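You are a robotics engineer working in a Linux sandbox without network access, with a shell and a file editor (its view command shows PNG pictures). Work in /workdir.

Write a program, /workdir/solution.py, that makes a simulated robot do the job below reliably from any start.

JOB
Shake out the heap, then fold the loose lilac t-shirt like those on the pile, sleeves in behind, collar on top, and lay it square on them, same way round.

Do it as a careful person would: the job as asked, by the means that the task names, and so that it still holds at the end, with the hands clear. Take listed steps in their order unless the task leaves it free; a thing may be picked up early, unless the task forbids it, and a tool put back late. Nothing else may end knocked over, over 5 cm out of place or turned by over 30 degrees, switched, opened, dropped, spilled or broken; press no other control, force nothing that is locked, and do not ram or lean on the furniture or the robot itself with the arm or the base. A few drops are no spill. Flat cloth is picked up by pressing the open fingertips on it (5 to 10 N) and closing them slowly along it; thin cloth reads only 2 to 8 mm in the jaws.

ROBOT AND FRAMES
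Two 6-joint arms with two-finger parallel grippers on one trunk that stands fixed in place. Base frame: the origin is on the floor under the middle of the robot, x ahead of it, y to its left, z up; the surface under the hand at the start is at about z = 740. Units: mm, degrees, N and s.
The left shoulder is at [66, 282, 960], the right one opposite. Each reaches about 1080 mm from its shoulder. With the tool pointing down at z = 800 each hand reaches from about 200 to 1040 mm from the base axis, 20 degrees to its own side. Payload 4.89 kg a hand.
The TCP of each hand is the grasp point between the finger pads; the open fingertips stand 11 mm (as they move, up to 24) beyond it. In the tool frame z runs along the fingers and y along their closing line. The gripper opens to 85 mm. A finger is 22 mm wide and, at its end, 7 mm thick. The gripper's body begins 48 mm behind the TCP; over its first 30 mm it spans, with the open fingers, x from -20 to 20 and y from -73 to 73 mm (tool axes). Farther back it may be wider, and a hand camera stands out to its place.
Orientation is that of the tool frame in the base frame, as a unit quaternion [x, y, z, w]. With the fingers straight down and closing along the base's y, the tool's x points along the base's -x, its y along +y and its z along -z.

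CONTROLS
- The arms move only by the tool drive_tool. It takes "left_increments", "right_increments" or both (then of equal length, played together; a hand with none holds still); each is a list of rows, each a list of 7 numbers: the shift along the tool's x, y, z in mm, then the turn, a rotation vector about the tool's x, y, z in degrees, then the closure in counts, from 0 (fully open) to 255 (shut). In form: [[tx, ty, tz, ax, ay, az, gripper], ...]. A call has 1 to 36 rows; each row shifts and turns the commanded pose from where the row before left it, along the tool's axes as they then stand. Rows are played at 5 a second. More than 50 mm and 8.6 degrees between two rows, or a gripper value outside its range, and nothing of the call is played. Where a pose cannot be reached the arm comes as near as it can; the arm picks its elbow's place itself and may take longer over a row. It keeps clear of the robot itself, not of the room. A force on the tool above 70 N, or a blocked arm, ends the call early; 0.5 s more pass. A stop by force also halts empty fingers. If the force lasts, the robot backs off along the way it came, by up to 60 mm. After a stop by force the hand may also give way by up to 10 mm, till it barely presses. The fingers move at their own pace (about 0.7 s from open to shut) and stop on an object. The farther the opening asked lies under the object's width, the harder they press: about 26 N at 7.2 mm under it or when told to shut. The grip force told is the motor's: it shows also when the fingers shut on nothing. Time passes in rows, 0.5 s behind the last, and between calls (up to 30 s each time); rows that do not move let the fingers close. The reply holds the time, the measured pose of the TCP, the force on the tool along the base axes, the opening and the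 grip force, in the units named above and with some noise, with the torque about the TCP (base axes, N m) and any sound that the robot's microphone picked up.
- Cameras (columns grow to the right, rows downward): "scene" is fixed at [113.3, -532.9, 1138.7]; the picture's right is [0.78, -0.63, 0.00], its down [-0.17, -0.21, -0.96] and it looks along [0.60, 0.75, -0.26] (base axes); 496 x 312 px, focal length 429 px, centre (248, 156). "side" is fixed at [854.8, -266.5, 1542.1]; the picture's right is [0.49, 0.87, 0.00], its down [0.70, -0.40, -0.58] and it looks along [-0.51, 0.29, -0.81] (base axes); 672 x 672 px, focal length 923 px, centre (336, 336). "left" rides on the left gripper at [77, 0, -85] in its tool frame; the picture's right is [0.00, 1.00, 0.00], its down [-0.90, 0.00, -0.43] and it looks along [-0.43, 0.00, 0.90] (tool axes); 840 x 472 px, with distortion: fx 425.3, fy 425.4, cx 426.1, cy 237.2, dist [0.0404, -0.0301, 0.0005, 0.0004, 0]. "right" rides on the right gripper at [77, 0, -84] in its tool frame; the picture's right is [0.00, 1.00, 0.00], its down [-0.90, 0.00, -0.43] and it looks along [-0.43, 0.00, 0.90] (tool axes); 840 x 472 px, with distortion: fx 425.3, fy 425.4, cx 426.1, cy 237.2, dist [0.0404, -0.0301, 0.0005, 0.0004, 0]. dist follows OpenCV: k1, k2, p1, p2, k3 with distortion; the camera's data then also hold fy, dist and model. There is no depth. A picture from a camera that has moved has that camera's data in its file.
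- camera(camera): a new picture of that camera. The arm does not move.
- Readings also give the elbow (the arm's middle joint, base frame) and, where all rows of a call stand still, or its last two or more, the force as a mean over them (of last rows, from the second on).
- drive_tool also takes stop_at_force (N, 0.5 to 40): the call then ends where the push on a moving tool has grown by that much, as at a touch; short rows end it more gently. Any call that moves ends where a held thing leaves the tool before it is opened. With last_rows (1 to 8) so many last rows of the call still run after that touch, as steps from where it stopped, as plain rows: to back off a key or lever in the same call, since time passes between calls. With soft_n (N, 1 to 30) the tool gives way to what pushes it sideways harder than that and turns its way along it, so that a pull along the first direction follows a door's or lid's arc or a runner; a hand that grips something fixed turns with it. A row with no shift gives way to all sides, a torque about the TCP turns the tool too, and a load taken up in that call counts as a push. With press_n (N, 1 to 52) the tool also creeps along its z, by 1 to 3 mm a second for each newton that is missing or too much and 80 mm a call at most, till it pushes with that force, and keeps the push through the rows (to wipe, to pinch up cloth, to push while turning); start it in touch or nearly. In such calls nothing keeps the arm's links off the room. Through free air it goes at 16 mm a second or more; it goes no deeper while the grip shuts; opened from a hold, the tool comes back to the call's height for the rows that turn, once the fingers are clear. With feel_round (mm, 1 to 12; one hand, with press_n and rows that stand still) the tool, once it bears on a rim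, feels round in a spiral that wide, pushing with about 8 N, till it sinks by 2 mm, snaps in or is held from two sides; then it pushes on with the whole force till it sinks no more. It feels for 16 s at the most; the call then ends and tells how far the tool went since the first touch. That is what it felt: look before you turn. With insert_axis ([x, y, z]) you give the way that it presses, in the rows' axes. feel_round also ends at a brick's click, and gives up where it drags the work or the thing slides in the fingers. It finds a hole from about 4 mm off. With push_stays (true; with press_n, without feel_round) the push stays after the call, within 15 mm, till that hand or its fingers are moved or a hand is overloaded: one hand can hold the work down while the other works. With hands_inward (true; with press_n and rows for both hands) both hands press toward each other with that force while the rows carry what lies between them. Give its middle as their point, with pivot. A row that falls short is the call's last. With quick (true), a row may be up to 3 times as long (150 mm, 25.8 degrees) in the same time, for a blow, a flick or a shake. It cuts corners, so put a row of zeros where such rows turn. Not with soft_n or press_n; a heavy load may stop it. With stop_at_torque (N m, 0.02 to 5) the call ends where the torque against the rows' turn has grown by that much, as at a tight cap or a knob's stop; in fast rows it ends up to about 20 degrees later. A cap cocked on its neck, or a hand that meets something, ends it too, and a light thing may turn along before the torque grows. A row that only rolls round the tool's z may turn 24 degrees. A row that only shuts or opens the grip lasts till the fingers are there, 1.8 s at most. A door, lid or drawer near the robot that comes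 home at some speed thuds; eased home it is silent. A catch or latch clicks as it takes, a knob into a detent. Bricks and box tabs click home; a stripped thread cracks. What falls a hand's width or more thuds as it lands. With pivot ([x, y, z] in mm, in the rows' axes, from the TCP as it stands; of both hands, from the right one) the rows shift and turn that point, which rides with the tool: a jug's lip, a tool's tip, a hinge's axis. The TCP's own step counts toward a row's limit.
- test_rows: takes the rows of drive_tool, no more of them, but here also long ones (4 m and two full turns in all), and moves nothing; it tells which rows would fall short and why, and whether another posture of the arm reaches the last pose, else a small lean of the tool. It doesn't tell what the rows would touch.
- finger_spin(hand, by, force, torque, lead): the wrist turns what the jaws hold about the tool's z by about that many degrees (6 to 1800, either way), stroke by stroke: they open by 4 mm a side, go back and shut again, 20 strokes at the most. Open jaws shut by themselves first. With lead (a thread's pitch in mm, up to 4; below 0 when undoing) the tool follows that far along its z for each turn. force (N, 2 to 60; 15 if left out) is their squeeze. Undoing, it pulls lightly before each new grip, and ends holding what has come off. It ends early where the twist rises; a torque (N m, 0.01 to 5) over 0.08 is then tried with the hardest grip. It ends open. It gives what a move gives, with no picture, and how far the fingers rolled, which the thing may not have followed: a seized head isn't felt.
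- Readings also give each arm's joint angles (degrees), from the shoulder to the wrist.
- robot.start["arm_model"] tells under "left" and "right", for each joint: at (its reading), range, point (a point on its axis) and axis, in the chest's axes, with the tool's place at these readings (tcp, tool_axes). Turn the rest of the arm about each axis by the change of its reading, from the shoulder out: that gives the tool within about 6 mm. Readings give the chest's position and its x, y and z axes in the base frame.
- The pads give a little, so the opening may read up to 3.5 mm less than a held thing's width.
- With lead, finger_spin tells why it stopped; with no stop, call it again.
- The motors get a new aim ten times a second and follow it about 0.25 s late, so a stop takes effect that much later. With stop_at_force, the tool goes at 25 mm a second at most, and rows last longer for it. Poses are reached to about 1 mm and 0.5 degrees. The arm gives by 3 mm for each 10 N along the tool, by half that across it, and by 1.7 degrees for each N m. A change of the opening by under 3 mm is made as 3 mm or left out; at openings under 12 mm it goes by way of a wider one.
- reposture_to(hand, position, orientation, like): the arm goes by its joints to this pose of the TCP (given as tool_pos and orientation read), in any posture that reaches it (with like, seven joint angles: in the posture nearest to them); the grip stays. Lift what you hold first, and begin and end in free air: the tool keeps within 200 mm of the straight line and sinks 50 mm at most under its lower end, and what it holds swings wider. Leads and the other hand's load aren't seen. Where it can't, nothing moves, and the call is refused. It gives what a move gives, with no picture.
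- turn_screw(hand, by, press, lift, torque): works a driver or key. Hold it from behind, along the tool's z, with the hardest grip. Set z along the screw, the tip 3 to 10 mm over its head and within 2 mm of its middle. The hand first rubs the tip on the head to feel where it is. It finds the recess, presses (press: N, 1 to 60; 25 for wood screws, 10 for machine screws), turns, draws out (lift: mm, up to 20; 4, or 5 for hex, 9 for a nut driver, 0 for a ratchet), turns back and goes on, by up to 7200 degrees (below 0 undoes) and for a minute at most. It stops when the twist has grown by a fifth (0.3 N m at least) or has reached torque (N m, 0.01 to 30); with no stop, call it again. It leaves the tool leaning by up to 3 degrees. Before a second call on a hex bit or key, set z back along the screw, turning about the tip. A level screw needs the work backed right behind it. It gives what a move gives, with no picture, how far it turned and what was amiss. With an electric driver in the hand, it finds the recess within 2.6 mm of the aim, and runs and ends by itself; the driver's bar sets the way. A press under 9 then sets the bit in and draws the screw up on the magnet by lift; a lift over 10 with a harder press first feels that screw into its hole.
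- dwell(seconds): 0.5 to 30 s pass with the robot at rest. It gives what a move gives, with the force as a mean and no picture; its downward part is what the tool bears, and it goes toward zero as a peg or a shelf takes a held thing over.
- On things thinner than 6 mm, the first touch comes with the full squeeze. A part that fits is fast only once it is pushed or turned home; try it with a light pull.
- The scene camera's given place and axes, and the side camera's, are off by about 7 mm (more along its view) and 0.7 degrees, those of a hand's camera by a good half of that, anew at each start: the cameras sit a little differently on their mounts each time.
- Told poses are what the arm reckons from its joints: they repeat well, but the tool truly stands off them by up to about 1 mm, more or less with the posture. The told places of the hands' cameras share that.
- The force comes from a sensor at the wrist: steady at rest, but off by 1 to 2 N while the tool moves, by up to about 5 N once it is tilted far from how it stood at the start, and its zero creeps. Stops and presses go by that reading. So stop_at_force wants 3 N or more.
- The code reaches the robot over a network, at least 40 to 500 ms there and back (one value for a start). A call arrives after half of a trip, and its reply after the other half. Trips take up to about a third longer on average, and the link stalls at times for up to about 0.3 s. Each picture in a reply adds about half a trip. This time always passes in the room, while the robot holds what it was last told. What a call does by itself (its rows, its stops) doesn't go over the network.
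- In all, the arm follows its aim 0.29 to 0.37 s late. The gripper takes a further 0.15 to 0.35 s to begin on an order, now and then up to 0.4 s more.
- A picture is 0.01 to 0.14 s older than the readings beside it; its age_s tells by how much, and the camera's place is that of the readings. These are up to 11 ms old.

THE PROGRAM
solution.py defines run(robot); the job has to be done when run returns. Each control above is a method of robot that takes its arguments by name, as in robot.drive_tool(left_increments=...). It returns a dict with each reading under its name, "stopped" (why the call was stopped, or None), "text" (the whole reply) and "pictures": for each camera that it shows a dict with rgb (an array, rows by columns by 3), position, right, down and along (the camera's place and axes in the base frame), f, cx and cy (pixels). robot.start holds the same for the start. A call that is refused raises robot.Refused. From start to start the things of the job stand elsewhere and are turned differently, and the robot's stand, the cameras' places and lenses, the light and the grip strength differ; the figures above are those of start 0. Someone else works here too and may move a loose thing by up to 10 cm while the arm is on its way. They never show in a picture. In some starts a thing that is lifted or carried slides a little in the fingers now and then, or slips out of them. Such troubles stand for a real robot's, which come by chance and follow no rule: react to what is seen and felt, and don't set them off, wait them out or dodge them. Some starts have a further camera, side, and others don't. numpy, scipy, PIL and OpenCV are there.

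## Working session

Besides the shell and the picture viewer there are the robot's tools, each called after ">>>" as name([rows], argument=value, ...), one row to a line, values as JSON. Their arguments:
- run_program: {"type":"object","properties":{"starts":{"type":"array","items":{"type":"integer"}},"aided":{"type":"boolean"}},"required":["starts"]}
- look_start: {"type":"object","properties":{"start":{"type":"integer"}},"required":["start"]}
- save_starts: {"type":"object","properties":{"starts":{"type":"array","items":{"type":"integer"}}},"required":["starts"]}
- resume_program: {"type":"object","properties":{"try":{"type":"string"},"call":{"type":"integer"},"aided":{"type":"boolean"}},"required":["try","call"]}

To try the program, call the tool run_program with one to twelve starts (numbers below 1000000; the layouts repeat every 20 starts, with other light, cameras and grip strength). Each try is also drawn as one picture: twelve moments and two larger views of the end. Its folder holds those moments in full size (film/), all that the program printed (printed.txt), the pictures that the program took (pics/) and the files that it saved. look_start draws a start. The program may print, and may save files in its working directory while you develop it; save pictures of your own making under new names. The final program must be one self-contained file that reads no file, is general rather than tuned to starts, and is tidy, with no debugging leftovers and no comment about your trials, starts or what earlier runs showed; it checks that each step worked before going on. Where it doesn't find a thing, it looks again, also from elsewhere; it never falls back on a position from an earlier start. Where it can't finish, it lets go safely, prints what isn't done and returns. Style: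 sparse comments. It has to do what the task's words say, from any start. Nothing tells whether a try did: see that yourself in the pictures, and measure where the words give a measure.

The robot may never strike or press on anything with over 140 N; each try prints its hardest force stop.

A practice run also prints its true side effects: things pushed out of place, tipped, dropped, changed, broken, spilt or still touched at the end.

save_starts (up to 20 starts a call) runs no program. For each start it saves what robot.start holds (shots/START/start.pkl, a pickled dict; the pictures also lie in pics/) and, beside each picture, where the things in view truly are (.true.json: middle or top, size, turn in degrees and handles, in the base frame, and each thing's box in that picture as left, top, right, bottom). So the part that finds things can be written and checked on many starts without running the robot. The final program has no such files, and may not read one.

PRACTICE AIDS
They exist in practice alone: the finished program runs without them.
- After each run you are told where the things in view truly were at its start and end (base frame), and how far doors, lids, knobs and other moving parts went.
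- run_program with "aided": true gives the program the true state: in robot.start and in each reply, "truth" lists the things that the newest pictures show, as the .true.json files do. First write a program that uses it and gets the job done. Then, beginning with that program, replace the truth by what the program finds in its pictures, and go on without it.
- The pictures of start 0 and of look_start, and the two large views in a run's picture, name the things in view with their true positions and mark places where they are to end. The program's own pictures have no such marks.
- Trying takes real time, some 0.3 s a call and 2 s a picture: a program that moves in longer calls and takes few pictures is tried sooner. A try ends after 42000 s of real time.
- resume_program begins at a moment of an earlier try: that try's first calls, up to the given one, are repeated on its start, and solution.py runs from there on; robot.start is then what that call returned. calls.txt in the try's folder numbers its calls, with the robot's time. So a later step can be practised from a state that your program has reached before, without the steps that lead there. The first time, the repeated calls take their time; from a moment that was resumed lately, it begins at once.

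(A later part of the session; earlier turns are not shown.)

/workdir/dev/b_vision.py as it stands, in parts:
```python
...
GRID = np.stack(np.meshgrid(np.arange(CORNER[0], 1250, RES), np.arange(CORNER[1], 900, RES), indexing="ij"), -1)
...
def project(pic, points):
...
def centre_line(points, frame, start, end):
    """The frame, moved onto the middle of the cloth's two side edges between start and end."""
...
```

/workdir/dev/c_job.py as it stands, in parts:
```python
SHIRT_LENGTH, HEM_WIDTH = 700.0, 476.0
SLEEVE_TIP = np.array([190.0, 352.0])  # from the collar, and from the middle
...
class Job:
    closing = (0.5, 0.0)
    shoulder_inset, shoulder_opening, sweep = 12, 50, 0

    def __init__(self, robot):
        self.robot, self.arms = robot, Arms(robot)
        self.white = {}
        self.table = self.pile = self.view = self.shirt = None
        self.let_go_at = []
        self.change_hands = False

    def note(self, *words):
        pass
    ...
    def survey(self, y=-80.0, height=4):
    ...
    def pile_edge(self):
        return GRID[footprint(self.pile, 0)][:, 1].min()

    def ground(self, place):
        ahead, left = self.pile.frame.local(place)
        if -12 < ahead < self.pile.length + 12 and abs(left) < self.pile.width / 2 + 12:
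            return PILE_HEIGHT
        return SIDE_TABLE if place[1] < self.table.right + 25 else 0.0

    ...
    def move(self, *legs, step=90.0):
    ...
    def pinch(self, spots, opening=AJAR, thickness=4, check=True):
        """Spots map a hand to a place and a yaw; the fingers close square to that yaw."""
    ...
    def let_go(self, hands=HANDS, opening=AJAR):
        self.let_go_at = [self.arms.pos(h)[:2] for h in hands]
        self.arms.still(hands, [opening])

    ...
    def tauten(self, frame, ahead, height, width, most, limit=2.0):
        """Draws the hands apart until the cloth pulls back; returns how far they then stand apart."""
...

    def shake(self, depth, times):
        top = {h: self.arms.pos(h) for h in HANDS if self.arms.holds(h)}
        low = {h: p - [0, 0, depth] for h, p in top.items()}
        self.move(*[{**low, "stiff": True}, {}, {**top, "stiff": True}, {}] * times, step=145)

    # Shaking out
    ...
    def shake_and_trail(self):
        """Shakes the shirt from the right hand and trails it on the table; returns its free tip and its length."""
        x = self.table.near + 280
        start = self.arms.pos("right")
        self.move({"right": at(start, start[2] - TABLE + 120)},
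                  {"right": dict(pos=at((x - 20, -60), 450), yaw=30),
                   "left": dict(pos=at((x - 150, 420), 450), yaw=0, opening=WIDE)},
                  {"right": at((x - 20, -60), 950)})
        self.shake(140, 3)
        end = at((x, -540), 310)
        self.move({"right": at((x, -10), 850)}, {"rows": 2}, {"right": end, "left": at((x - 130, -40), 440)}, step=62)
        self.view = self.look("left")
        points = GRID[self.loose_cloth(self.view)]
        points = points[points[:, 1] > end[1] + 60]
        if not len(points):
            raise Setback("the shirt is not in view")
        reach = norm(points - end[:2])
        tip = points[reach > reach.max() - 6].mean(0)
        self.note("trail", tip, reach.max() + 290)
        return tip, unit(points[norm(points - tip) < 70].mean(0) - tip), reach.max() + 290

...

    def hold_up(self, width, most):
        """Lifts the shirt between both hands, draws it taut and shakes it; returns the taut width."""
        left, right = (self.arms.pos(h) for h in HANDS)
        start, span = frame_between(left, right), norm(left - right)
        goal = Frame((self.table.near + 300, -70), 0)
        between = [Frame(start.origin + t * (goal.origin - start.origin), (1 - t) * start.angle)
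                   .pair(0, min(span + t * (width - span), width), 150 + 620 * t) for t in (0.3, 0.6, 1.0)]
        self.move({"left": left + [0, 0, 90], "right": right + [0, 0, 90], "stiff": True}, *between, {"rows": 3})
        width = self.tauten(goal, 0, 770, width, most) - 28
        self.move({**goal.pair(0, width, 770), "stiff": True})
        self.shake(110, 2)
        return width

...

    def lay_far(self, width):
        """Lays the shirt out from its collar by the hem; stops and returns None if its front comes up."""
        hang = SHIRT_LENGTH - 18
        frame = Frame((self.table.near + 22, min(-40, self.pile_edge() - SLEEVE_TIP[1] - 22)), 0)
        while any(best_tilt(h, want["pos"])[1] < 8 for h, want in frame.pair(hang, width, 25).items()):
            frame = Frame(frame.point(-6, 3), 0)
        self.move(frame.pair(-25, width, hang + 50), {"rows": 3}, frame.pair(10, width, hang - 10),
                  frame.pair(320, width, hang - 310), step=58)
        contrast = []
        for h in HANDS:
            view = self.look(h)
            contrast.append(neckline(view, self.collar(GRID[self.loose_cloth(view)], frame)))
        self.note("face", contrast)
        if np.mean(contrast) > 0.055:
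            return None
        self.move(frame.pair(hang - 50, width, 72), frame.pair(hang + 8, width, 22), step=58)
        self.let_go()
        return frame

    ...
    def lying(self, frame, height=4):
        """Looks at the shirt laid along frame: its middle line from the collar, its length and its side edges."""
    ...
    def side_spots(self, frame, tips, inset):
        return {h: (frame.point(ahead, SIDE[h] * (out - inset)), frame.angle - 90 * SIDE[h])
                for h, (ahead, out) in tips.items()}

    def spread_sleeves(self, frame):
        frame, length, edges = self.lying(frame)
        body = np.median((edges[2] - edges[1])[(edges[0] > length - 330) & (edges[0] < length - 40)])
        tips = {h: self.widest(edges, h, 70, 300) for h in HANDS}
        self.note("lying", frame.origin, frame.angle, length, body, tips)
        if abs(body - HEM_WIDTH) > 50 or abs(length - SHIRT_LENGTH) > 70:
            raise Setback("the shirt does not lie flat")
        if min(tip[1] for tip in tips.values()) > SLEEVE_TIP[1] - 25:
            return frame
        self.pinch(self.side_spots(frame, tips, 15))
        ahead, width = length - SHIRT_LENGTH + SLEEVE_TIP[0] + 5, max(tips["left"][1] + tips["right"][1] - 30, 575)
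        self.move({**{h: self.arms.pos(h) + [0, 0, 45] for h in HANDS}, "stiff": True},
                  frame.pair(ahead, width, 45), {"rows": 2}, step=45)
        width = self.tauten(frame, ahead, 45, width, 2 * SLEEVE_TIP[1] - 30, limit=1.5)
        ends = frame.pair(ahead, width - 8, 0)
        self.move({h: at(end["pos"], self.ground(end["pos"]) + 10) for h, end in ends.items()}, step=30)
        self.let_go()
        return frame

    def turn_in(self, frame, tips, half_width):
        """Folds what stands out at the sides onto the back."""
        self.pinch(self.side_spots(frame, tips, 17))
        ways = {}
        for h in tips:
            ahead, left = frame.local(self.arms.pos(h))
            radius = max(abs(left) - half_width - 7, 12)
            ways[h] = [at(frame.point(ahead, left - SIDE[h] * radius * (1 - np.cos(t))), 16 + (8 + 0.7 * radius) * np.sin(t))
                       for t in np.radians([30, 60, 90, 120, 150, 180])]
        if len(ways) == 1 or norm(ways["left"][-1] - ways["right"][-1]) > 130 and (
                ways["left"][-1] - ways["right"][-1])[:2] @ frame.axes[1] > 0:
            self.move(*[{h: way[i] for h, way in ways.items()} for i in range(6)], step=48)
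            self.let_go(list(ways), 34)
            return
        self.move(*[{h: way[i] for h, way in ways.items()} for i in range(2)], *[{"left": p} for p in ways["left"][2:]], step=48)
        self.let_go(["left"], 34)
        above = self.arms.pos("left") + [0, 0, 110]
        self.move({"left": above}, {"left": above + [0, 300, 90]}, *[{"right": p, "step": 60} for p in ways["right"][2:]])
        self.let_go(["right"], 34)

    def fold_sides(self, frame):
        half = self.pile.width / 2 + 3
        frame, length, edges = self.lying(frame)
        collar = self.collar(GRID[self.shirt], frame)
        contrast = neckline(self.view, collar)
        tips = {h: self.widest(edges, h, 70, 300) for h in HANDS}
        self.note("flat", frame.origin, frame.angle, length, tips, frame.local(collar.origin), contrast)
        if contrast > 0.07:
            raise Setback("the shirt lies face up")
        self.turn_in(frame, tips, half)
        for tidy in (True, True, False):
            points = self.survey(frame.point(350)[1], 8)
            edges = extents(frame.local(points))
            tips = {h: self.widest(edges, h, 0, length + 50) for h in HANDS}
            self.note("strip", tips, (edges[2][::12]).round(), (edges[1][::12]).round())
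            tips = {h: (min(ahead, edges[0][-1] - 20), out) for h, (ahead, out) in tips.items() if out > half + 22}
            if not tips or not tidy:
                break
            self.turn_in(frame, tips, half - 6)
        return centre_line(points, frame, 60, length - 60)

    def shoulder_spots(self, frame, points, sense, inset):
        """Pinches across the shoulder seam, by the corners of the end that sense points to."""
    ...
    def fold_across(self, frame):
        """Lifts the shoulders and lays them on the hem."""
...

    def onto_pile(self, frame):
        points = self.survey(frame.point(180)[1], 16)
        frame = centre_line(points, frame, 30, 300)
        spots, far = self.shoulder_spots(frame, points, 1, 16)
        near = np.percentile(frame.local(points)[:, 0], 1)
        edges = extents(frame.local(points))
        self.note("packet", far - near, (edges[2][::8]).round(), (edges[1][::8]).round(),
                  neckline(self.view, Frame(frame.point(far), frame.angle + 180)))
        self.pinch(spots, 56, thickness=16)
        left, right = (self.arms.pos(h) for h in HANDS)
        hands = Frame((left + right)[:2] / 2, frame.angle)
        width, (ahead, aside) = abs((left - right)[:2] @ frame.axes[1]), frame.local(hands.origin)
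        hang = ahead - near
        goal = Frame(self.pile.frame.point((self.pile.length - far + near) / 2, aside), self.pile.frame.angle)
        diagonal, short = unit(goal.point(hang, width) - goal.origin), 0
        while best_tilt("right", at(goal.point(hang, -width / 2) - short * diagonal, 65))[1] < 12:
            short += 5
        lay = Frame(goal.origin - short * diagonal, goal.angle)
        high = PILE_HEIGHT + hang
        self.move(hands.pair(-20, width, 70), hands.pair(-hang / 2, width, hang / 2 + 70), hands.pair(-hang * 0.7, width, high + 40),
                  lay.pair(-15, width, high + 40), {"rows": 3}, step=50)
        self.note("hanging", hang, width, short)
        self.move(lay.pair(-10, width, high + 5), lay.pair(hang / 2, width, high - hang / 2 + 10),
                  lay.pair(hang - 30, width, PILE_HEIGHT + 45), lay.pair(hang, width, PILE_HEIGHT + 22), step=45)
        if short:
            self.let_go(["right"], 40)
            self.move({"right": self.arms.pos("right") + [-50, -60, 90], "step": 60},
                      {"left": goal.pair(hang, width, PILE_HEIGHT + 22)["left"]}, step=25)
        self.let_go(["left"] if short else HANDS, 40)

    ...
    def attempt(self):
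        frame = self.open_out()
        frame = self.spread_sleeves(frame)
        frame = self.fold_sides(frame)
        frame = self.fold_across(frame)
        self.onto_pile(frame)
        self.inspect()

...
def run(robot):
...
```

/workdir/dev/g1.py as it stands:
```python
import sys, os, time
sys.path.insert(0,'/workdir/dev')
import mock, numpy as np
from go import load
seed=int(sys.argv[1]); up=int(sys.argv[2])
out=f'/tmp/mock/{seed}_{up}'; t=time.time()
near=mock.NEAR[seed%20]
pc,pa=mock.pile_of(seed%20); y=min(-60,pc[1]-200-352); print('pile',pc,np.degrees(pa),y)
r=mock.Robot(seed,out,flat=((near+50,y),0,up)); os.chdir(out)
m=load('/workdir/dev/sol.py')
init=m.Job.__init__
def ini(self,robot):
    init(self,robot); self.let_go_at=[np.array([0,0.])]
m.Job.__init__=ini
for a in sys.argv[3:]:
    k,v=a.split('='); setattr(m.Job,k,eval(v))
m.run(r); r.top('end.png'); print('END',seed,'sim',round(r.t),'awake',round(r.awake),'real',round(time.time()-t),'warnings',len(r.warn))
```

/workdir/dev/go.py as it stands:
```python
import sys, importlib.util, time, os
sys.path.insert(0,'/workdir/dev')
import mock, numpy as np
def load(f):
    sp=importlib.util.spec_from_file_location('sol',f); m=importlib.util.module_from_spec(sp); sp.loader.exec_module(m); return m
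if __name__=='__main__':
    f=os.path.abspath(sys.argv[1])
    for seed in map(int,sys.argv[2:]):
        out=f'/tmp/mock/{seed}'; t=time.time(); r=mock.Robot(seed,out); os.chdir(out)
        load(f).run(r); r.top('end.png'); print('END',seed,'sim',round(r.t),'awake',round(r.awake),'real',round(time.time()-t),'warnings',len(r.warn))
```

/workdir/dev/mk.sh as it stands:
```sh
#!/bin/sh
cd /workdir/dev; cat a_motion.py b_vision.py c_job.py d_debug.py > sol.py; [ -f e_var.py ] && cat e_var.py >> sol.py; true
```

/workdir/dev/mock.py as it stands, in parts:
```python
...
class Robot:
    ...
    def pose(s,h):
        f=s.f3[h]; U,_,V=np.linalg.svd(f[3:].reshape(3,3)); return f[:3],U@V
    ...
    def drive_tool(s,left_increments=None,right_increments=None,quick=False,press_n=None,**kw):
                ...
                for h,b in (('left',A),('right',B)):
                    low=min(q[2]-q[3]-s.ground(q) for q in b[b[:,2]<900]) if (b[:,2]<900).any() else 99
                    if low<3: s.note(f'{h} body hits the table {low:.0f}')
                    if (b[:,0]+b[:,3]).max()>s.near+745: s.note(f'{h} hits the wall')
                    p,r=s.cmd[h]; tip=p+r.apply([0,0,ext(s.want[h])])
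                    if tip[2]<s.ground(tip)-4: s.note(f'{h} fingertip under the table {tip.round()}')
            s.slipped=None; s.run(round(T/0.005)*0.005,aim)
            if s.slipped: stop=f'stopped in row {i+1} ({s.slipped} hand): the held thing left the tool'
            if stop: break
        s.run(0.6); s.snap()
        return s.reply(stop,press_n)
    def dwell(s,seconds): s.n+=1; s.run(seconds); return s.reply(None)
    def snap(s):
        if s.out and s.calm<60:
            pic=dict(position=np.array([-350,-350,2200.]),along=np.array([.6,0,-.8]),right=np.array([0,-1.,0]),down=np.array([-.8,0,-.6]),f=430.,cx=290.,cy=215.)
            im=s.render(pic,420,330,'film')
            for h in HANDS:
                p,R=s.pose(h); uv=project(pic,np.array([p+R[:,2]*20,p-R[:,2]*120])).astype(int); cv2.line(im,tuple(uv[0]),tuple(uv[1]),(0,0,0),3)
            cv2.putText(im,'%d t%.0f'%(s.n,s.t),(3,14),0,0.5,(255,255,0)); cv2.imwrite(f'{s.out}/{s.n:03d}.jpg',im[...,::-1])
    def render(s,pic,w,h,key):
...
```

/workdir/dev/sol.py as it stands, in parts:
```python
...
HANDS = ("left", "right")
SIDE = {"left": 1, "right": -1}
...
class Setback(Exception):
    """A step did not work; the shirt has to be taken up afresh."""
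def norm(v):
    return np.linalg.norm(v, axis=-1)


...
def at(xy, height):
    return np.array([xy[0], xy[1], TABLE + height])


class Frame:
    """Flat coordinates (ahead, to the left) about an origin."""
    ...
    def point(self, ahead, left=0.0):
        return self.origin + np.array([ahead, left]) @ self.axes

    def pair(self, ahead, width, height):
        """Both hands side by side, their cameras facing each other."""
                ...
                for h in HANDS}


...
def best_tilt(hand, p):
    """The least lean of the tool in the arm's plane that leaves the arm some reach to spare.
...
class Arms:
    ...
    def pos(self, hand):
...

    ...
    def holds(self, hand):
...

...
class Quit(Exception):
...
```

```bash
cd /workdir/dev; python3 - <<'EOF'
s=open('c_job.py').read()
def rep(old,new):
    global s
    assert old in s, old
    s=s.replace(old,new)
rep("""    shoulder_inset, shoulder_opening, sweep = 12, 50, 0
""","""    shoulder_inset, shoulder_opening, sweep = 12, 50, 0
    relay, sides, cross, hold_at, side_yaw, strict = "shoulders", "each", "hem", 185, 0, False
""")
rep("""        frame = Frame((self.table.near + 22, min(-40, self.pile_edge() - SLEEVE_TIP[1] - 22)), 0)
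        while any(best_tilt(h, want["pos"])[1] < 8 for h, want in frame.pair(hang, width, 25).items()):
            frame = Frame(frame.point(-6, 3), 0)
        self.move(frame.pair(-25, width, hang + 50), {"rows": 3}, frame.pair(10, width, hang - 10),
                  frame.pair(320, width, hang - 310), step=58)
""","""        frame = self.work_place(hang, width)
        self.move(frame.pair(-5, width, hang + 50), {"rows": 3}, frame.pair(20, width, hang),
                  frame.pair(340, width, hang - 290), step=58)
""")
rep("""        self.move(frame.pair(hang - 50, width, 72), frame.pair(hang + 8, width, 22), step=58)
""","""        self.move(frame.pair(hang - 90, width, 70), frame.pair(hang, width, 20), step=58)
""")
rep("""    def lay_far(self, width):
""","""    def work_place(self, reach, width):
        \"\"\"Where the collar is to lie so that both hands reach the hem.\"\"\"
        frame = Frame((self.table.near - 5, min(-30, self.pile_edge() - 335)), 0)
        while any(best_tilt(h, want["pos"])[1] < 8 for h, want in frame.pair(reach, width, 25).items()):
            frame = Frame(frame.point(-6, 3), 0)
        return frame

    def lay_far(self, width):
""")
rep("""        if abs(body - HEM_WIDTH) > 50 or abs(length - SHIRT_LENGTH) > 70:
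            raise Setback("the shirt does not lie flat")
""","")
a=s.index("        self.pinch(self.side_spots(frame, tips, 15))"); b=s.index("    def turn_in(")
s=s[:a]+'''        self.pinch(self.side_spots(frame, tips, 15))
        ends = frame.pair(length - SHIRT_LENGTH + SLEEVE_TIP[0] + 5, 2 * SLEEVE_TIP[1] - 70, 0)
        self.move({**{h: self.arms.pos(h) + [0, 0, 25] for h in HANDS}, "stiff": True},
                  *[{h: at(end["pos"], self.ground(end["pos"]) + z) for h, end in ends.items()} for z in (25, 10)], step=30)
        self.let_go()
        return frame

    def hang_by_shoulders(self, frame):
        """Lifts the shirt by its shoulders and lays it down again, so that its sleeves lie along its sides."""
        frame, length, edges = self.lying(frame)
        local = frame.local(GRID[self.shirt])
        self.note("lying", frame.origin, frame.angle, length, edges[2][::12].round(), edges[1][::12].round())
        middle = self.collar(GRID[self.shirt], frame)
        spots = {}
        for h in HANDS:
            out = frame.local(middle.origin)[1] + SIDE[h] * self.hold_at
            edge = np.percentile(local[np.abs(local[:, 1] - out) < 10, 0], 0.5)
            spots[h] = frame.point(edge + 14, out), frame.angle - 90 * SIDE[h]
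        self.pinch(spots)
        width = self.hold_up(2 * self.hold_at - 30, 2 * self.hold_at + 60, 720) + 12
        frame = self.work_place(660, 400)
        far = 640
        while any(best_tilt(h, want["pos"])[1] < 8 for h, want in frame.pair(far, width, 610).items()):
            far -= 15
        self.move(frame.pair(far, width, 670), {"rows": 3}, frame.pair(far - 20, width, 605), frame.pair(125, width, 70),
                  frame.pair(65, width, 16), step=58)
        self.let_go()
        return frame

    def arcs(self, frame, hands, half_width):
        """For each hand the way over to the other side of the nearer fold line."""
        ways = {}
        for h in hands:
            ahead, left = frame.local(self.arms.pos(h))
            radius = max(abs(left) - half_width - 5, 12)
            ways[h] = [at(frame.point(ahead, left - np.sign(left) * radius * (1 - np.cos(t))),
                          14 + (4 + 0.8 * radius) * np.sin(t)) for t in np.radians([30, 60, 90, 120, 150, 180])]
        return [{h: way[i] for h, way in ways.items()} for i in range(6)]

    def edge_spot(self, frame, edges, side, ahead):
        out = np.interp(ahead, edges[0], edges[2] if side == "left" else -edges[1])
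        return frame.point(ahead, SIDE[side] * (out - 14)), frame.angle - self.side_yaw * SIDE[side]

    def hem_reach(self, frame, hand, length):
        ahead = length - 24
        while best_tilt(hand, at(frame.point(ahead, SIDE[hand] * 50), 20))[1] < 8:
            ahead -= 8
        return ahead

    def fold_side(self, frame, length, edges, side, half):
        other = HANDS[side == "left"]
        self.pinch({side: self.edge_spot(frame, edges, side, self.hem_reach(frame, side, length)),
                    other: (self.edge_spot(frame, edges, side, self.top_at)[0], frame.angle)})
        self.move(*self.arcs(frame, HANDS, half), step=48)
        self.let_go(opening=34)
        self.move({**{h: self.arms.pos(h) + [0, 0, 90] for h in HANDS}, "stiff": True})

'''+s[b:]
rep("    relay, sides,","    top_at = 110\n    relay, sides,")
rep("""        self.turn_in(frame, tips, half)
        for tidy""","""        if self.sides == "tips":
            self.turn_in(frame, tips, half)
        elif self.sides == "each":
            for side in HANDS:
                self.fold_side(frame, length, edges, side, half)
        else:
            for ahead in ({h: self.top_at for h in HANDS}, {h: self.hem_reach(frame, h, length) for h in HANDS}):
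                self.pinch({h: (self.edge_spot(frame, edges, h, ahead[h])[0], frame.angle - 90 * SIDE[h]) for h in HANDS})
                self.move(*self.arcs(frame, HANDS, half), step=48)
                self.let_go(opening=34)
                self.move({**{h: self.arms.pos(h) + [0, 0, 90] for h in HANDS}, "stiff": True})
        for tidy""")
rep("for tidy in (True, True, False):","for tidy in (True, False):")
rep("""    def hold_up(self, width, most):""","""    def hold_up(self, width, most, height=770):""")
rep("150 + 620 * t) for t","150 + (height - 150) * t) for t")
rep("""        width = self.tauten(goal, 0, 770, width, most) - 28
        self.move({**goal.pair(0, width, 770), "stiff": True})
        self.shake(110, 2)
""","""        width = self.tauten(goal, 0, height, width, most) - 28
        self.shake(110, 2, goal.pair(0, width, height))
""")
rep("""    def shake(self, depth, times):
        top = {h: self.arms.pos(h) for h in HANDS if self.arms.holds(h)}
        low = {h: p - [0, 0, depth] for h, p in top.items()}
        self.move(*[{**low, "stiff": True}, {}, {**top, "stiff": True}, {}] * times, step=145)
""","""    def shake(self, depth, times, place):
        top = {h: want["pos"] for h, want in place.items()}
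        low = {h: p - [0, 0, depth] for h, p in top.items()}
        self.move({**top, "stiff": True}, *[{**low, "stiff": True}, {}, {**top, "stiff": True}, {}] * times, step=145)
""")
rep("self.shake(140, 3)","""self.shake(140, 3, {"right": dict(pos=self.arms.pos("right"))})""")
rep("""        points = points[points[:, 1] > end[1] + 60]
        if not len(points):
            raise Setback("the shirt is not in view")
""","""        if (points[:, 1] > end[1] + 40).any():
            points = points[points[:, 1] > end[1] + 40]
""")
rep("""    def onto_pile(self, frame):
        points = self.survey(frame.point(180)[1], 16)
        frame = centre_line(points, frame, 30, 300)
        spots, far = self.shoulder_spots(frame, points, 1, 16)
        near = np.percentile(frame.local(points)[:, 0], 1)
""","""    def fold_hem(self, frame):
        \"\"\"Lays the hem on the shoulders.\"\"\"
        points = GRID[self.shirt]
        local = frame.local(points)
        collar = np.percentile(local[:, 0], 0.1)
        spots, hem = self.shoulder_spots(frame, points, 1, 14)
        reach = min(self.hem_reach(frame, h, hem + 10) for h in HANDS)
        spots = {h: (frame.point(min(frame.local(p)[0], reach), frame.local(p)[1]), yaw) for h, (p, yaw) in spots.items()}
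        self.pinch(spots, self.shoulder_opening, thickness=8)
        left, right = (self.arms.pos(h) for h in HANDS)
        hands = Frame((left + right)[:2] / 2, frame.angle)
        width, start = abs((left - right)[:2] @ frame.axes[1]), frame.local(hands.origin)[0]
        radius = start - (collar + self.pile.length + 4)
        self.note("across", collar, hem, radius, width)
        self.move(*[hands.pair(-radius * (1 - np.cos(t)), width, 24 + 0.72 * radius * np.sin(t))
                    for t in np.radians([15, 35, 60, 90, 120, 145, 165, 180])], step=50)
        self.let_go(opening=40)
        return Frame(frame.point(collar), frame.angle)

    def onto_pile(self, frame):
        sense = -1 if self.cross == "hem" else 1
        points = self.survey(frame.point(180)[1], 16)
        frame = centre_line(points, frame, 50, 300)
        spots, far = self.shoulder_spots(frame, points, sense, 16)
        near = np.percentile(frame.local(points)[:, 0], 50 - 49 * sense)
""")
rep("""        hang = ahead - near
        goal = Frame(self.pile.frame.point((self.pile.length - far + near) / 2, aside), self.pile.frame.angle)
""","""        hang = abs(ahead - near)
        goal = Frame(self.pile.frame.point((self.pile.length - abs(far - near)) / 2, aside), self.pile.frame.angle)
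""")
rep("""hands.pair(-20, width, 70), hands.pair(-hang / 2, width, hang / 2 + 70), hands.pair(-hang * 0.7, width, high + 40),""",
"""*[hands.pair(-sense * back, width, up) for back, up in ((20, 70), (hang / 2, hang / 2 + 70), (hang * 0.7, high + 40))],""")
rep("""        frame = self.spread_sleeves(frame)
        frame = self.fold_sides(frame)
        frame = self.fold_across(frame)
""","""        frame = self.hang_by_shoulders(frame) if self.relay == "shoulders" else self.spread_sleeves(frame) if self.relay else frame
        frame = self.fold_sides(frame)
        frame = self.fold_hem(frame) if self.cross == "hem" else self.fold_across(frame)
""")
open('c_job.py','w').write(s)
g=open('g1.py').read()
g=g.replace("out=f'/tmp/mock/{seed}_{up}'","out=f'/tmp/mock/'+os.environ.get('O','a')")
g=g.replace("m.run(r)","""nt=m.Job.note; tops=[]
def note(self,*w):
    if w[0] in ('survey','inspect'): tops.append(r.top(None)[:,90:] if w[0]=='survey' else r.top(None)[:,:570])
    if w[0] not in ('shift','pressed','pinched','taut','corners','survey'): nt(self,*w)
    if w[0]=='setback': raise m.Quit()
m.Job.note=note
m.run(r); import cv2; cv2.imwrite('tops.png',np.hstack([cv2.resize(t,None,fx=.55,fy=.55,interpolation=cv2.INTER_AREA) for t in tops[1:]])[...,::-1])""")
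open('g1.py','w').write(g)
EOF
cat > st.py <<'EOF'
import sys,cv2,numpy as np
ims=[cv2.imread(f'/tmp/mock/{k}/tops.png') for k in sys.argv[1:]]
W=max(i.shape[1] for i in ims)
cv2.imwrite('/workdir/dev/m.png',np.vstack([np.pad(i,((0,2),(0,W-i.shape[1]),(0,0))) for i in ims]))
EOF
./mk.sh; (O=a timeout 550 python3 g1.py 4 1 > /tmp/o1.txt 2>&1 &  O=b timeout 550 python3 g1.py 4 1 'sides="pairs"' 'cross="sh"' > /tmp/o2.txt 2>&1; wait); cut -c1-200 /tmp/o1.txt; echo; cut -c1-200 /tmp/o2.txt; python3 st.py a b
```

```text
pile [520. 510.] 0.0 -60
key 10153 None
20 t26 r17 face [0.00324 0.0023] | truth [[573, 224, 1130], [585, -288, 1132], [364, 158, 746], [361, -246, 746]] neck [263.0, -31.0, 742.0] open 0 top 1145.8499755153107
25 t33 r20 lying [265.6 -38.3] 0.434 692 [ 81. 221. 288. 252. 231. 231. 232. 234. 235. 228.] [ -79. -221. -286. -250. -229. -229. -232. -235. -235. -230.]
40 t60 r36 flat [275.7 -46.4] 0.346 578 {l:[196. 264.2] r:[205. 277.9]} [ 0.1 -0.7] 0.00253
   !! call 50 arms near each other -57
61 t86 r45 strip {l:[396.6 131. ] r:[ 18.6 144.7]} [ 9. 101. 117. 126. 128. 127. 129. 122. 112.] [-125. -135. -137. -136. -134. -137. -137. -132. -128.]
67 t94 r47 across -8.28 585 220 190 | l [842. 52. 751.] gap 3.2 F [-0.4 -0.3 0.8] r [ 837. -137. 750.] gap 3.2 F [-0.3 0.4 -0.2]
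72 t102 r53 packet -319 [-19. 121. 121. 127. 133. 136. 137.] [-107. -122. -122. -128. -133. -139. -147.] 0
79 t115 r64 hanging 290 193 0 | l [ 332. 605. 1110.] gap 3.2 F [-0.1 -0.7 -0.3] r [ 334. 412. 1110.] gap 3.2 F [ 0.1 1.5 -0.5]
84 t122 r69 inspect | truth [[433, 339, 797], [351, 356, 752], [450, 562, 798], [505, 373, 785]] neck [621.0, 543.0, 786.0] open 0 top 827.5531756418249
END 4 sim 122 awake 64 real 69 warnings 1

pile [520. 510.] 0.0 -60
key 10153 None
20 t26 r17 face [0.00324 0.0023] | truth [[573, 224, 1130], [585, -288, 1132], [364, 158, 746], [361, -246, 746]] neck [263.0, -31.0, 742.0] open 0 top 1145.8499755153107
25 t33 r20 lying [265.6 -38.3] 0.434 692 [ 81. 221. 288. 252. 231. 231. 232. 234. 235. 228.] [ -79. -221. -286. -250. -229. -229. -232. -235. -235. -230.]
40 t60 r36 flat [275.7 -46.4] 0.346 578 {l:[196. 264.2] r:[205. 277.9]} [ 0.1 -0.7] 0.00253
52 t73 r41 moved
68 t98 r57 face [0.00835 0.0026] | truth [[580, 198, 1141], [582, -272, 1156], [464, 61, 780], [506, -193, 742]] neck [336.0, -38.0, 745.0] open 0 top 1169.3333446285187
73 t105 r61 lying [321.4 -98.7] 5.28 658 [ -2. 110. 175. 205. 210. 224. 229. 233. 234. 235.] [ -28. -139. -166. -193. -214. -224. -229. -231. -238. -164.]
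89 t132 r78 flat [284.7 -19.8] -11.4 442 {l:[282.9 212.8] r:[150.9 244.3]} [-9.5 40. ] 0.0347
100 t146 r84 moved
   !! call 104 right row 9 joint 6 at its end at [675.  62. 939.]
   STOP 104 right hand out of reach, approached as far as the arm can: row 9 (joint 6 at its end)
   !! call 105 right row 1 joint 6 at its end at [662.  57. 954.]
   STOP 105 right hand out of reach, approached as far as the arm can: row 1 (joint 6 at its end)
   !! call 106 right row 1 joint 6 at its end at [662.  57. 954.]
   STOP 106 right hand out of reach, approached as far as the arm can: row 1 (joint 6 at its end)
106 t154 r84 setback an arm could not make its move | l [373. 181. 890.] gap 46.0 F [ 0.4 -0.2 -0.3] r [638. 46. 960.] gap 46.0 F [ 0.1 -0. 0.1]
QUIT
END 4 sim 154 awake 83 real 85 warnings 3
```

View /workdir/dev/m.png

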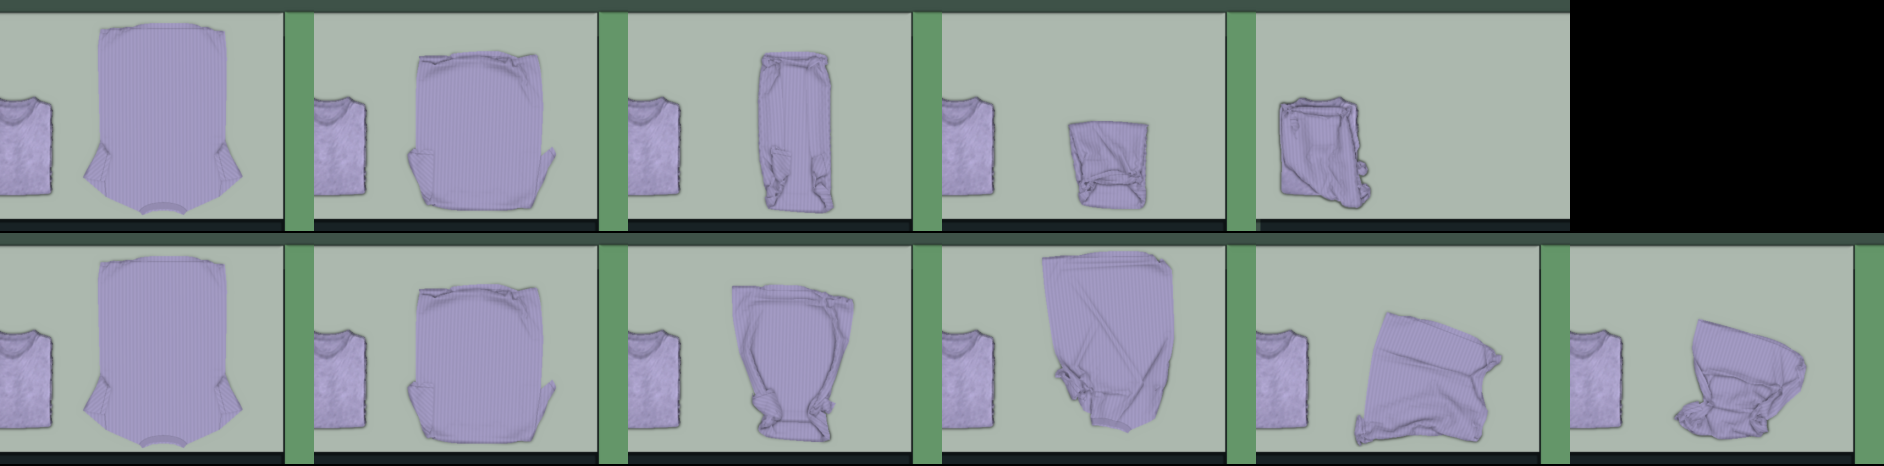

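```bash
cd /workdir/dev; python3 - <<'EOF'
s=open('c_job.py').read()
def rep(old,new):
    global s
    assert old in s, old
    s=s.replace(old,new)
rep('"shoulders", "each", "hem", 185, 0, False','None, "each", "hem", 185, 0, False')
rep("""        self.move(frame.pair(hang - 90, width, 70), frame.pair(hang, width, 20), step=58)
        self.let_go()
""","""        self.move(frame.pair(hang - 90, width, 70), frame.pair(hang, width, 20), step=58)
        if self.sides == "hem":
            self.move(*self.arcs(frame, HANDS, self.pile.width / 2 + 3), step=40)
        self.let_go(opening=34)
""")
rep("""        if self.sides == "tips":
""","""        if self.sides in ("tips", "hem"):
            if self.top_at != 110:
                tips = {h: (self.top_at, np.interp(self.top_at, edges[0], edges[2] if h == "left" else -edges[1])) for h in HANDS}
""")
rep("""                    other: (self.edge_spot(frame, edges, side, self.top_at)[0], frame.angle)})
""","""                    other: (self.edge_spot(frame, edges, side, self.top_at)[0], frame.angle)}, check=side == "left")
""")
open('c_job.py','w').write(s)
EOF
./mk.sh; r(){ o=$1; shift; O=$o timeout 550 python3 g1.py "$@" > /tmp/o$o.txt 2>&1; }; (r a 4 1 & r b 4 1 'sides="hem"' 'cross="sh"'; wait; r c 4 1 'sides="tips"' & r d 4 1 'sides="hem"' top_at=140; wait); for o in a b c d; do grep -v -E "^(pile|key)|face" /tmp/o$o.txt | cut -c1-170; done; python3 st.py a b c d
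```

```text
25 t33 r21 flat [265.6 -38.3] 0.434 692 {l:[136. 290.3] r:[136. 287.7]} [1. 1.1] 0.00207
   !! call 26 arms near each other -1
   !! call 29 arms near each other -61
   !! call 30 arms near each other -22
   !! call 31 arms near each other -22
   !! call 32 arms near each other -36
   !! call 35 arms near each other 6
   !! call 36 arms near each other -83
   !! call 37 arms near each other -35
   !! call 38 arms near each other -35
   !! call 39 arms near each other -53
44 t61 r31 strip {l:[515. 119.4] r:[ 50. 145.1]} [ 91. 107. 108. 112. 113. 115. 118. 118. 117. 104.] [ -69. -139. -140. -138. -139. -137. -138. -139. -129. -120.]
50 t70 r34 across 2.88 695 319 174 | l [939. 52. 748.] gap 3.2 F [ 0.3 -3.2 1.3] r [ 939. -121. 747.] gap 3.2 F [ 0.3 3.3 -0.1]
55 t79 r43 packet -325 [100. 113. 129. 134. 139. 141. 142.] [ -56. -123. -130. -133. -135. -144. -149.] 0
62 t92 r54 hanging 299 189 0 | l [ 329. 601. 1119.] gap 3.2 F [-0.4 -1. -0.7] r [ 331. 412. 1119.] gap 3.2 F [ 0.1 0.3 -1.4]
67 t99 r61 inspect | truth [[626, 601, 818], [598, 449, 837], [500, 556, 795], [505, 499, 791]] neck [637.0, 547.0, 794.0] open 0 top 850.5333418586026
END 4 sim 99 awake 51 real 61 warnings 10
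26 t36 r24 flat [275.1 -42.4] 0.955 670 {l:[158.8 278.8] r:[161.8 283.4]} [0.2 3. ] 0.000635
39 t55 r33 strip {l:[371.2 143.4] r:[359.2 152.6]} [ 79. 122. 127. 136. 138. 143. 140. 133. 118. 88.] [ -77. -142. -139. -149. -150. -151. -152. -143. -126. -104.]
47 t65 r40 across 395 446 319 202 | l [ 376. 55. 1109.] gap 3.2 F [ 0.3 -0.1 -0.1] r [ 380. -147. 1109.] gap 3.2 F [-0.2 -0.6 -0.8]
52 t72 r45 packet 337 [ 29. 175. 154. 151. 143. 138. 133. 112.] [-102. -161. -157. -152. -145. -138. -131. -28.] 0.0486
59 t86 r55 hanging 308 216 0 | l [ 323. 620. 1129.] gap 3.2 F [ 0.2 -1.4 -0.2] r [ 324. 404. 1128.] gap 3.2 F [ 0. 0.6 -0.3]
64 t93 r60 inspect | truth [[478, 418, 787], [430, 343, 759], [587, 600, 794], [527, 462, 788]] neck [675.0, 529.0, 788.0] open 0 top 832.6256865120083
END 4 sim 94 awake 53 real 61 warnings 0
25 t33 r23 flat [265.6 -38.3] 0.434 692 {l:[136. 290.3] r:[136. 287.7]} [1. 1.1] 0.00207
38 t52 r34 strip {l:[592. 230.8] r:[607. 223.4]} [ 79. 117. 118. 124. 129. 157. 184. 207. 229. 54.] [ -81. -117. -124. -128. -133. -148. -172. -197. -217. -136.]
49 t66 r41 strip {l:[313. 143.] r:[328. 169.2]} [ 79. 111. 118. 132. 141. 141. 134. 127. 121. 114.] [ -81. -113. -132. -154. -169. -168. -166. -153. -127. -100.]
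55 t75 r44 across 12.1 677 287 183 | l [913. 61. 747.] gap 3.2 F [ 0.6 -1.4 0.3] r [ 921. -122. 746.] gap 3.2 F [-0.2 1.4 0.2]
60 t84 r52 packet -334 [ 46. 118. 136. 147. 157. 162. 170. -62.] [ 26. -126. -136. -145. -155. -166. -171. -173.] 0
67 t97 r62 hanging 294 212 0 | l [ 324. 612. 1114.] gap 3.2 F [-0. -0.2 -0.9] r [ 327. 401. 1114.] gap 3.2 F [ 0.2 0.8 -0.6]
72 t104 r68 inspect | truth [[623, 615, 783], [603, 443, 790], [439, 510, 791], [460, 487, 783]] neck [585.0, 392.0, 813.0] open 0 top 840.3811794296689
END 4 sim 104 awake 54 real 69 warnings 0
26 t36 r25 flat [275.1 -42.4] 0.955 670 {l:[158.8 278.8] r:[161.8 283.4]} [0.2 3. ] 0.000635
39 t55 r37 strip {l:[382.2 151.2] r:[496.2 146.9]} [ 87. 112. 129. 139. 146. 149. 146. 139. 113. -80.] [ -67. -100. -115. -131. -140. -145. -146. -141. -125. -100.]
45 t63 r39 across 27.3 680 273 176 | l [921. 52. 750.] gap 3.2 F [ 0.8 -3.1 0.5] r [ 935. -124. 749.] gap 3.2 F [0. 3.3 0.2]
50 t72 r49 packet -298 [ 85. 102. 122. 131. 142. 154. 153.] [ -45. -103. -118. -134. -142. -153. -167.] -0.261
57 t85 r61 hanging 259 177 0 | l [ 343. 595. 1080.] gap 3.2 F [-0.3 0.2 -0.5] r [ 344. 418. 1079.] gap 3.2 F [ 0.3 0.2 -1. ]
62 t92 r69 inspect | truth [[614, 589, 807], [625, 459, 815], [518, 542, 809], [444, 505, 785]] neck [616.0, 534.0, 820.0] open 0 top 841.2284829349668
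END 4 sim 92 awake 52 real 69 warnings 0
```

View /workdir/dev/m.png

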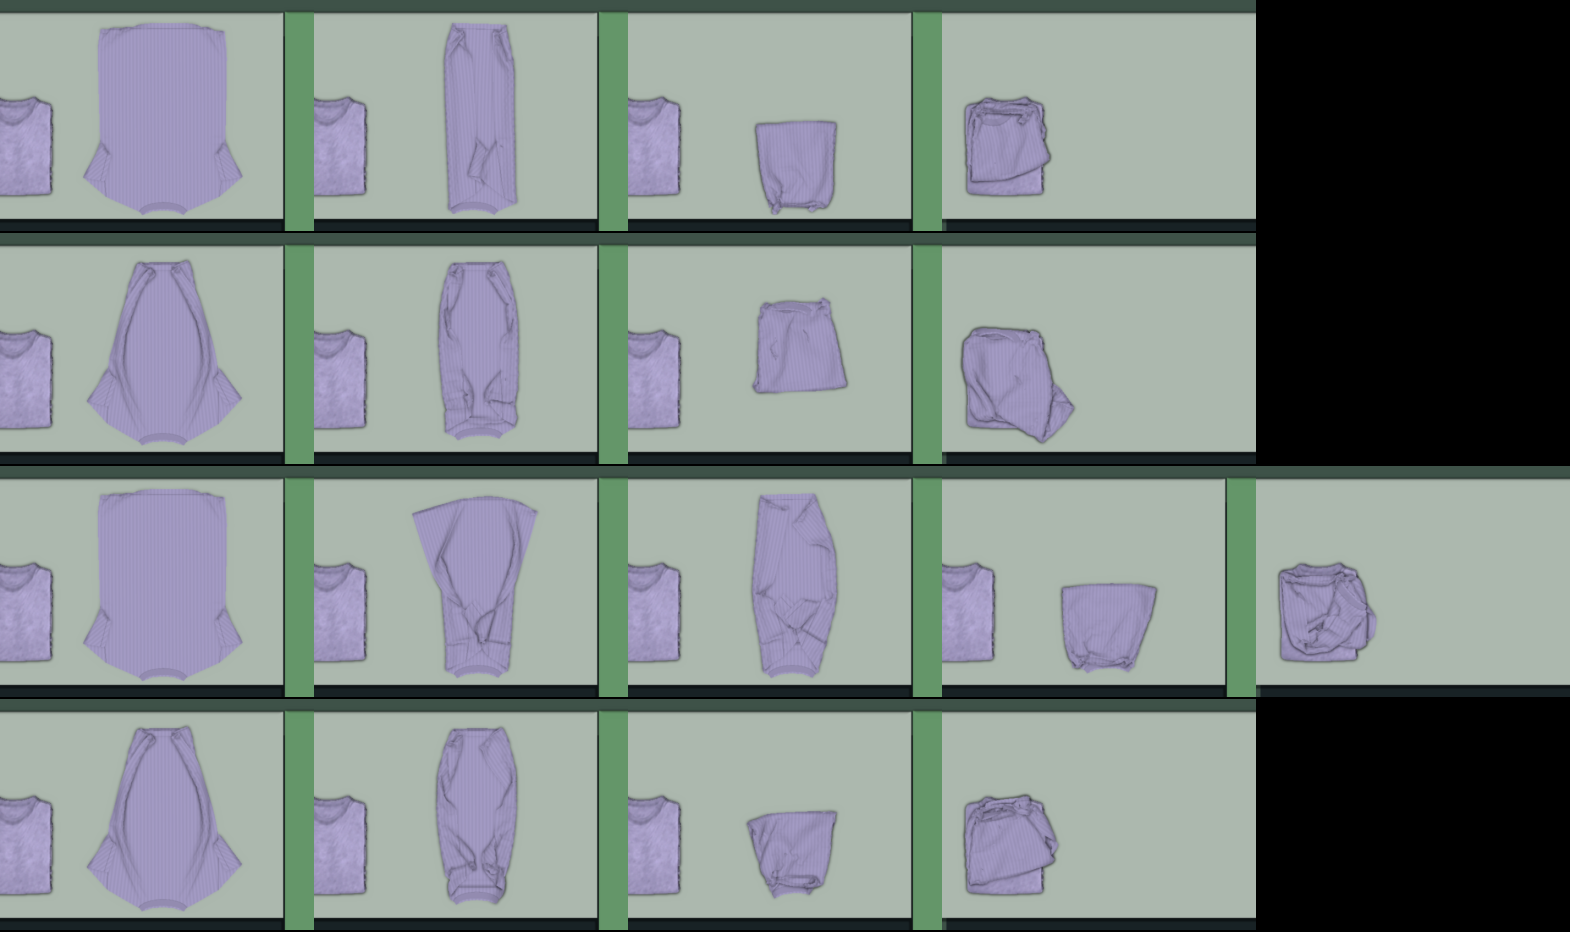

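```bash
cd /workdir/dev; python3 - <<'EOF'
s=open('mock.py').read()
s=s.replace("            if stop: break\n","            if getattr(s,'fine',0) and i%s.fine==0: s.close()\n            if stop: break\n")
s=s.replace("    def snap(s):\n","""    def close(s):
        if s.calm>=60: return
        c=(s.c.x.max(0)+s.c.x.min(0))/2; a=np.array([.55,.75,-.37]); a/=np.linalg.norm(a); r=np.cross(a,[0,0,1]); r/=np.linalg.norm(r)
        pic=dict(position=c-a*1500,along=a,right=r,down=np.cross(a,r),f=560.,cx=110.,cy=110.)
        im=s.render(pic,220,220,'close')
        for h in HANDS:
            p,R=s.pose(h); uv=project(pic,np.array([p+R[:,2]*20,p-R[:,2]*120])).astype(int); cv2.line(im,tuple(uv[0]),tuple(uv[1]),(0,0,0),2)
        cv2.putText(im,'%d t%.1f'%(s.n,s.t),(3,14),0,0.45,(255,255,0)); s.frames=getattr(s,'frames',[])+[im]
    def sheet(s,f,cols=8):
        fr=s.frames+[s.frames[0]*0]*(-len(s.frames)%cols); cv2.imwrite(f,np.vstack([np.hstack(fr[i:i+cols]) for i in range(0,len(fr),cols)])[...,::-1])
    def snap(s):
""")
open('mock.py','w').write(s)
g=open('g1.py').read()
g=g.replace("    if w[0]=='setback'","    if w[0]==os.environ.get('F'): r.fine=2\n    if w[0]=='setback'")
g=g.replace("m.run(r); ","m.run(r)\nif os.environ.get('F'): r.sheet('/workdir/dev/m_%s.png'%os.environ['O'])\n")
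open('g1.py','w').write(g)
EOF
r(){ o=$1; shift; O=$o timeout 550 python3 g1.py "$@" > /tmp/o$o.txt 2>&1; }; (F=packet r a 4 1 & F=strip r b 4 1 'cross="sh"'; wait); tail -4 /tmp/ob.txt | cut -c1-200
```

```text
57 t79 r43 packet 329 [ 23. 135. 132. 130. 127. 127. 129. 61.] [ -49. -131. -130. -132. -129. -124. -113. -5.] 0.051
64 t93 r54 hanging 299 194 0 | l [ 328. 609. 1119.] gap 3.2 F [ 0.2 -0.5 -0.6] r [ 329. 414. 1119.] gap 3.2 F [ 0.3 1.4 -0.1]
69 t100 r61 inspect | truth [[626, 593, 796], [594, 460, 785], [464, 605, 818], [513, 483, 783]] neck [653.0, 551.0, 815.0] open 0 top 846.7115206117376
END 4 sim 100 awake 51 real 61 warnings 10
```

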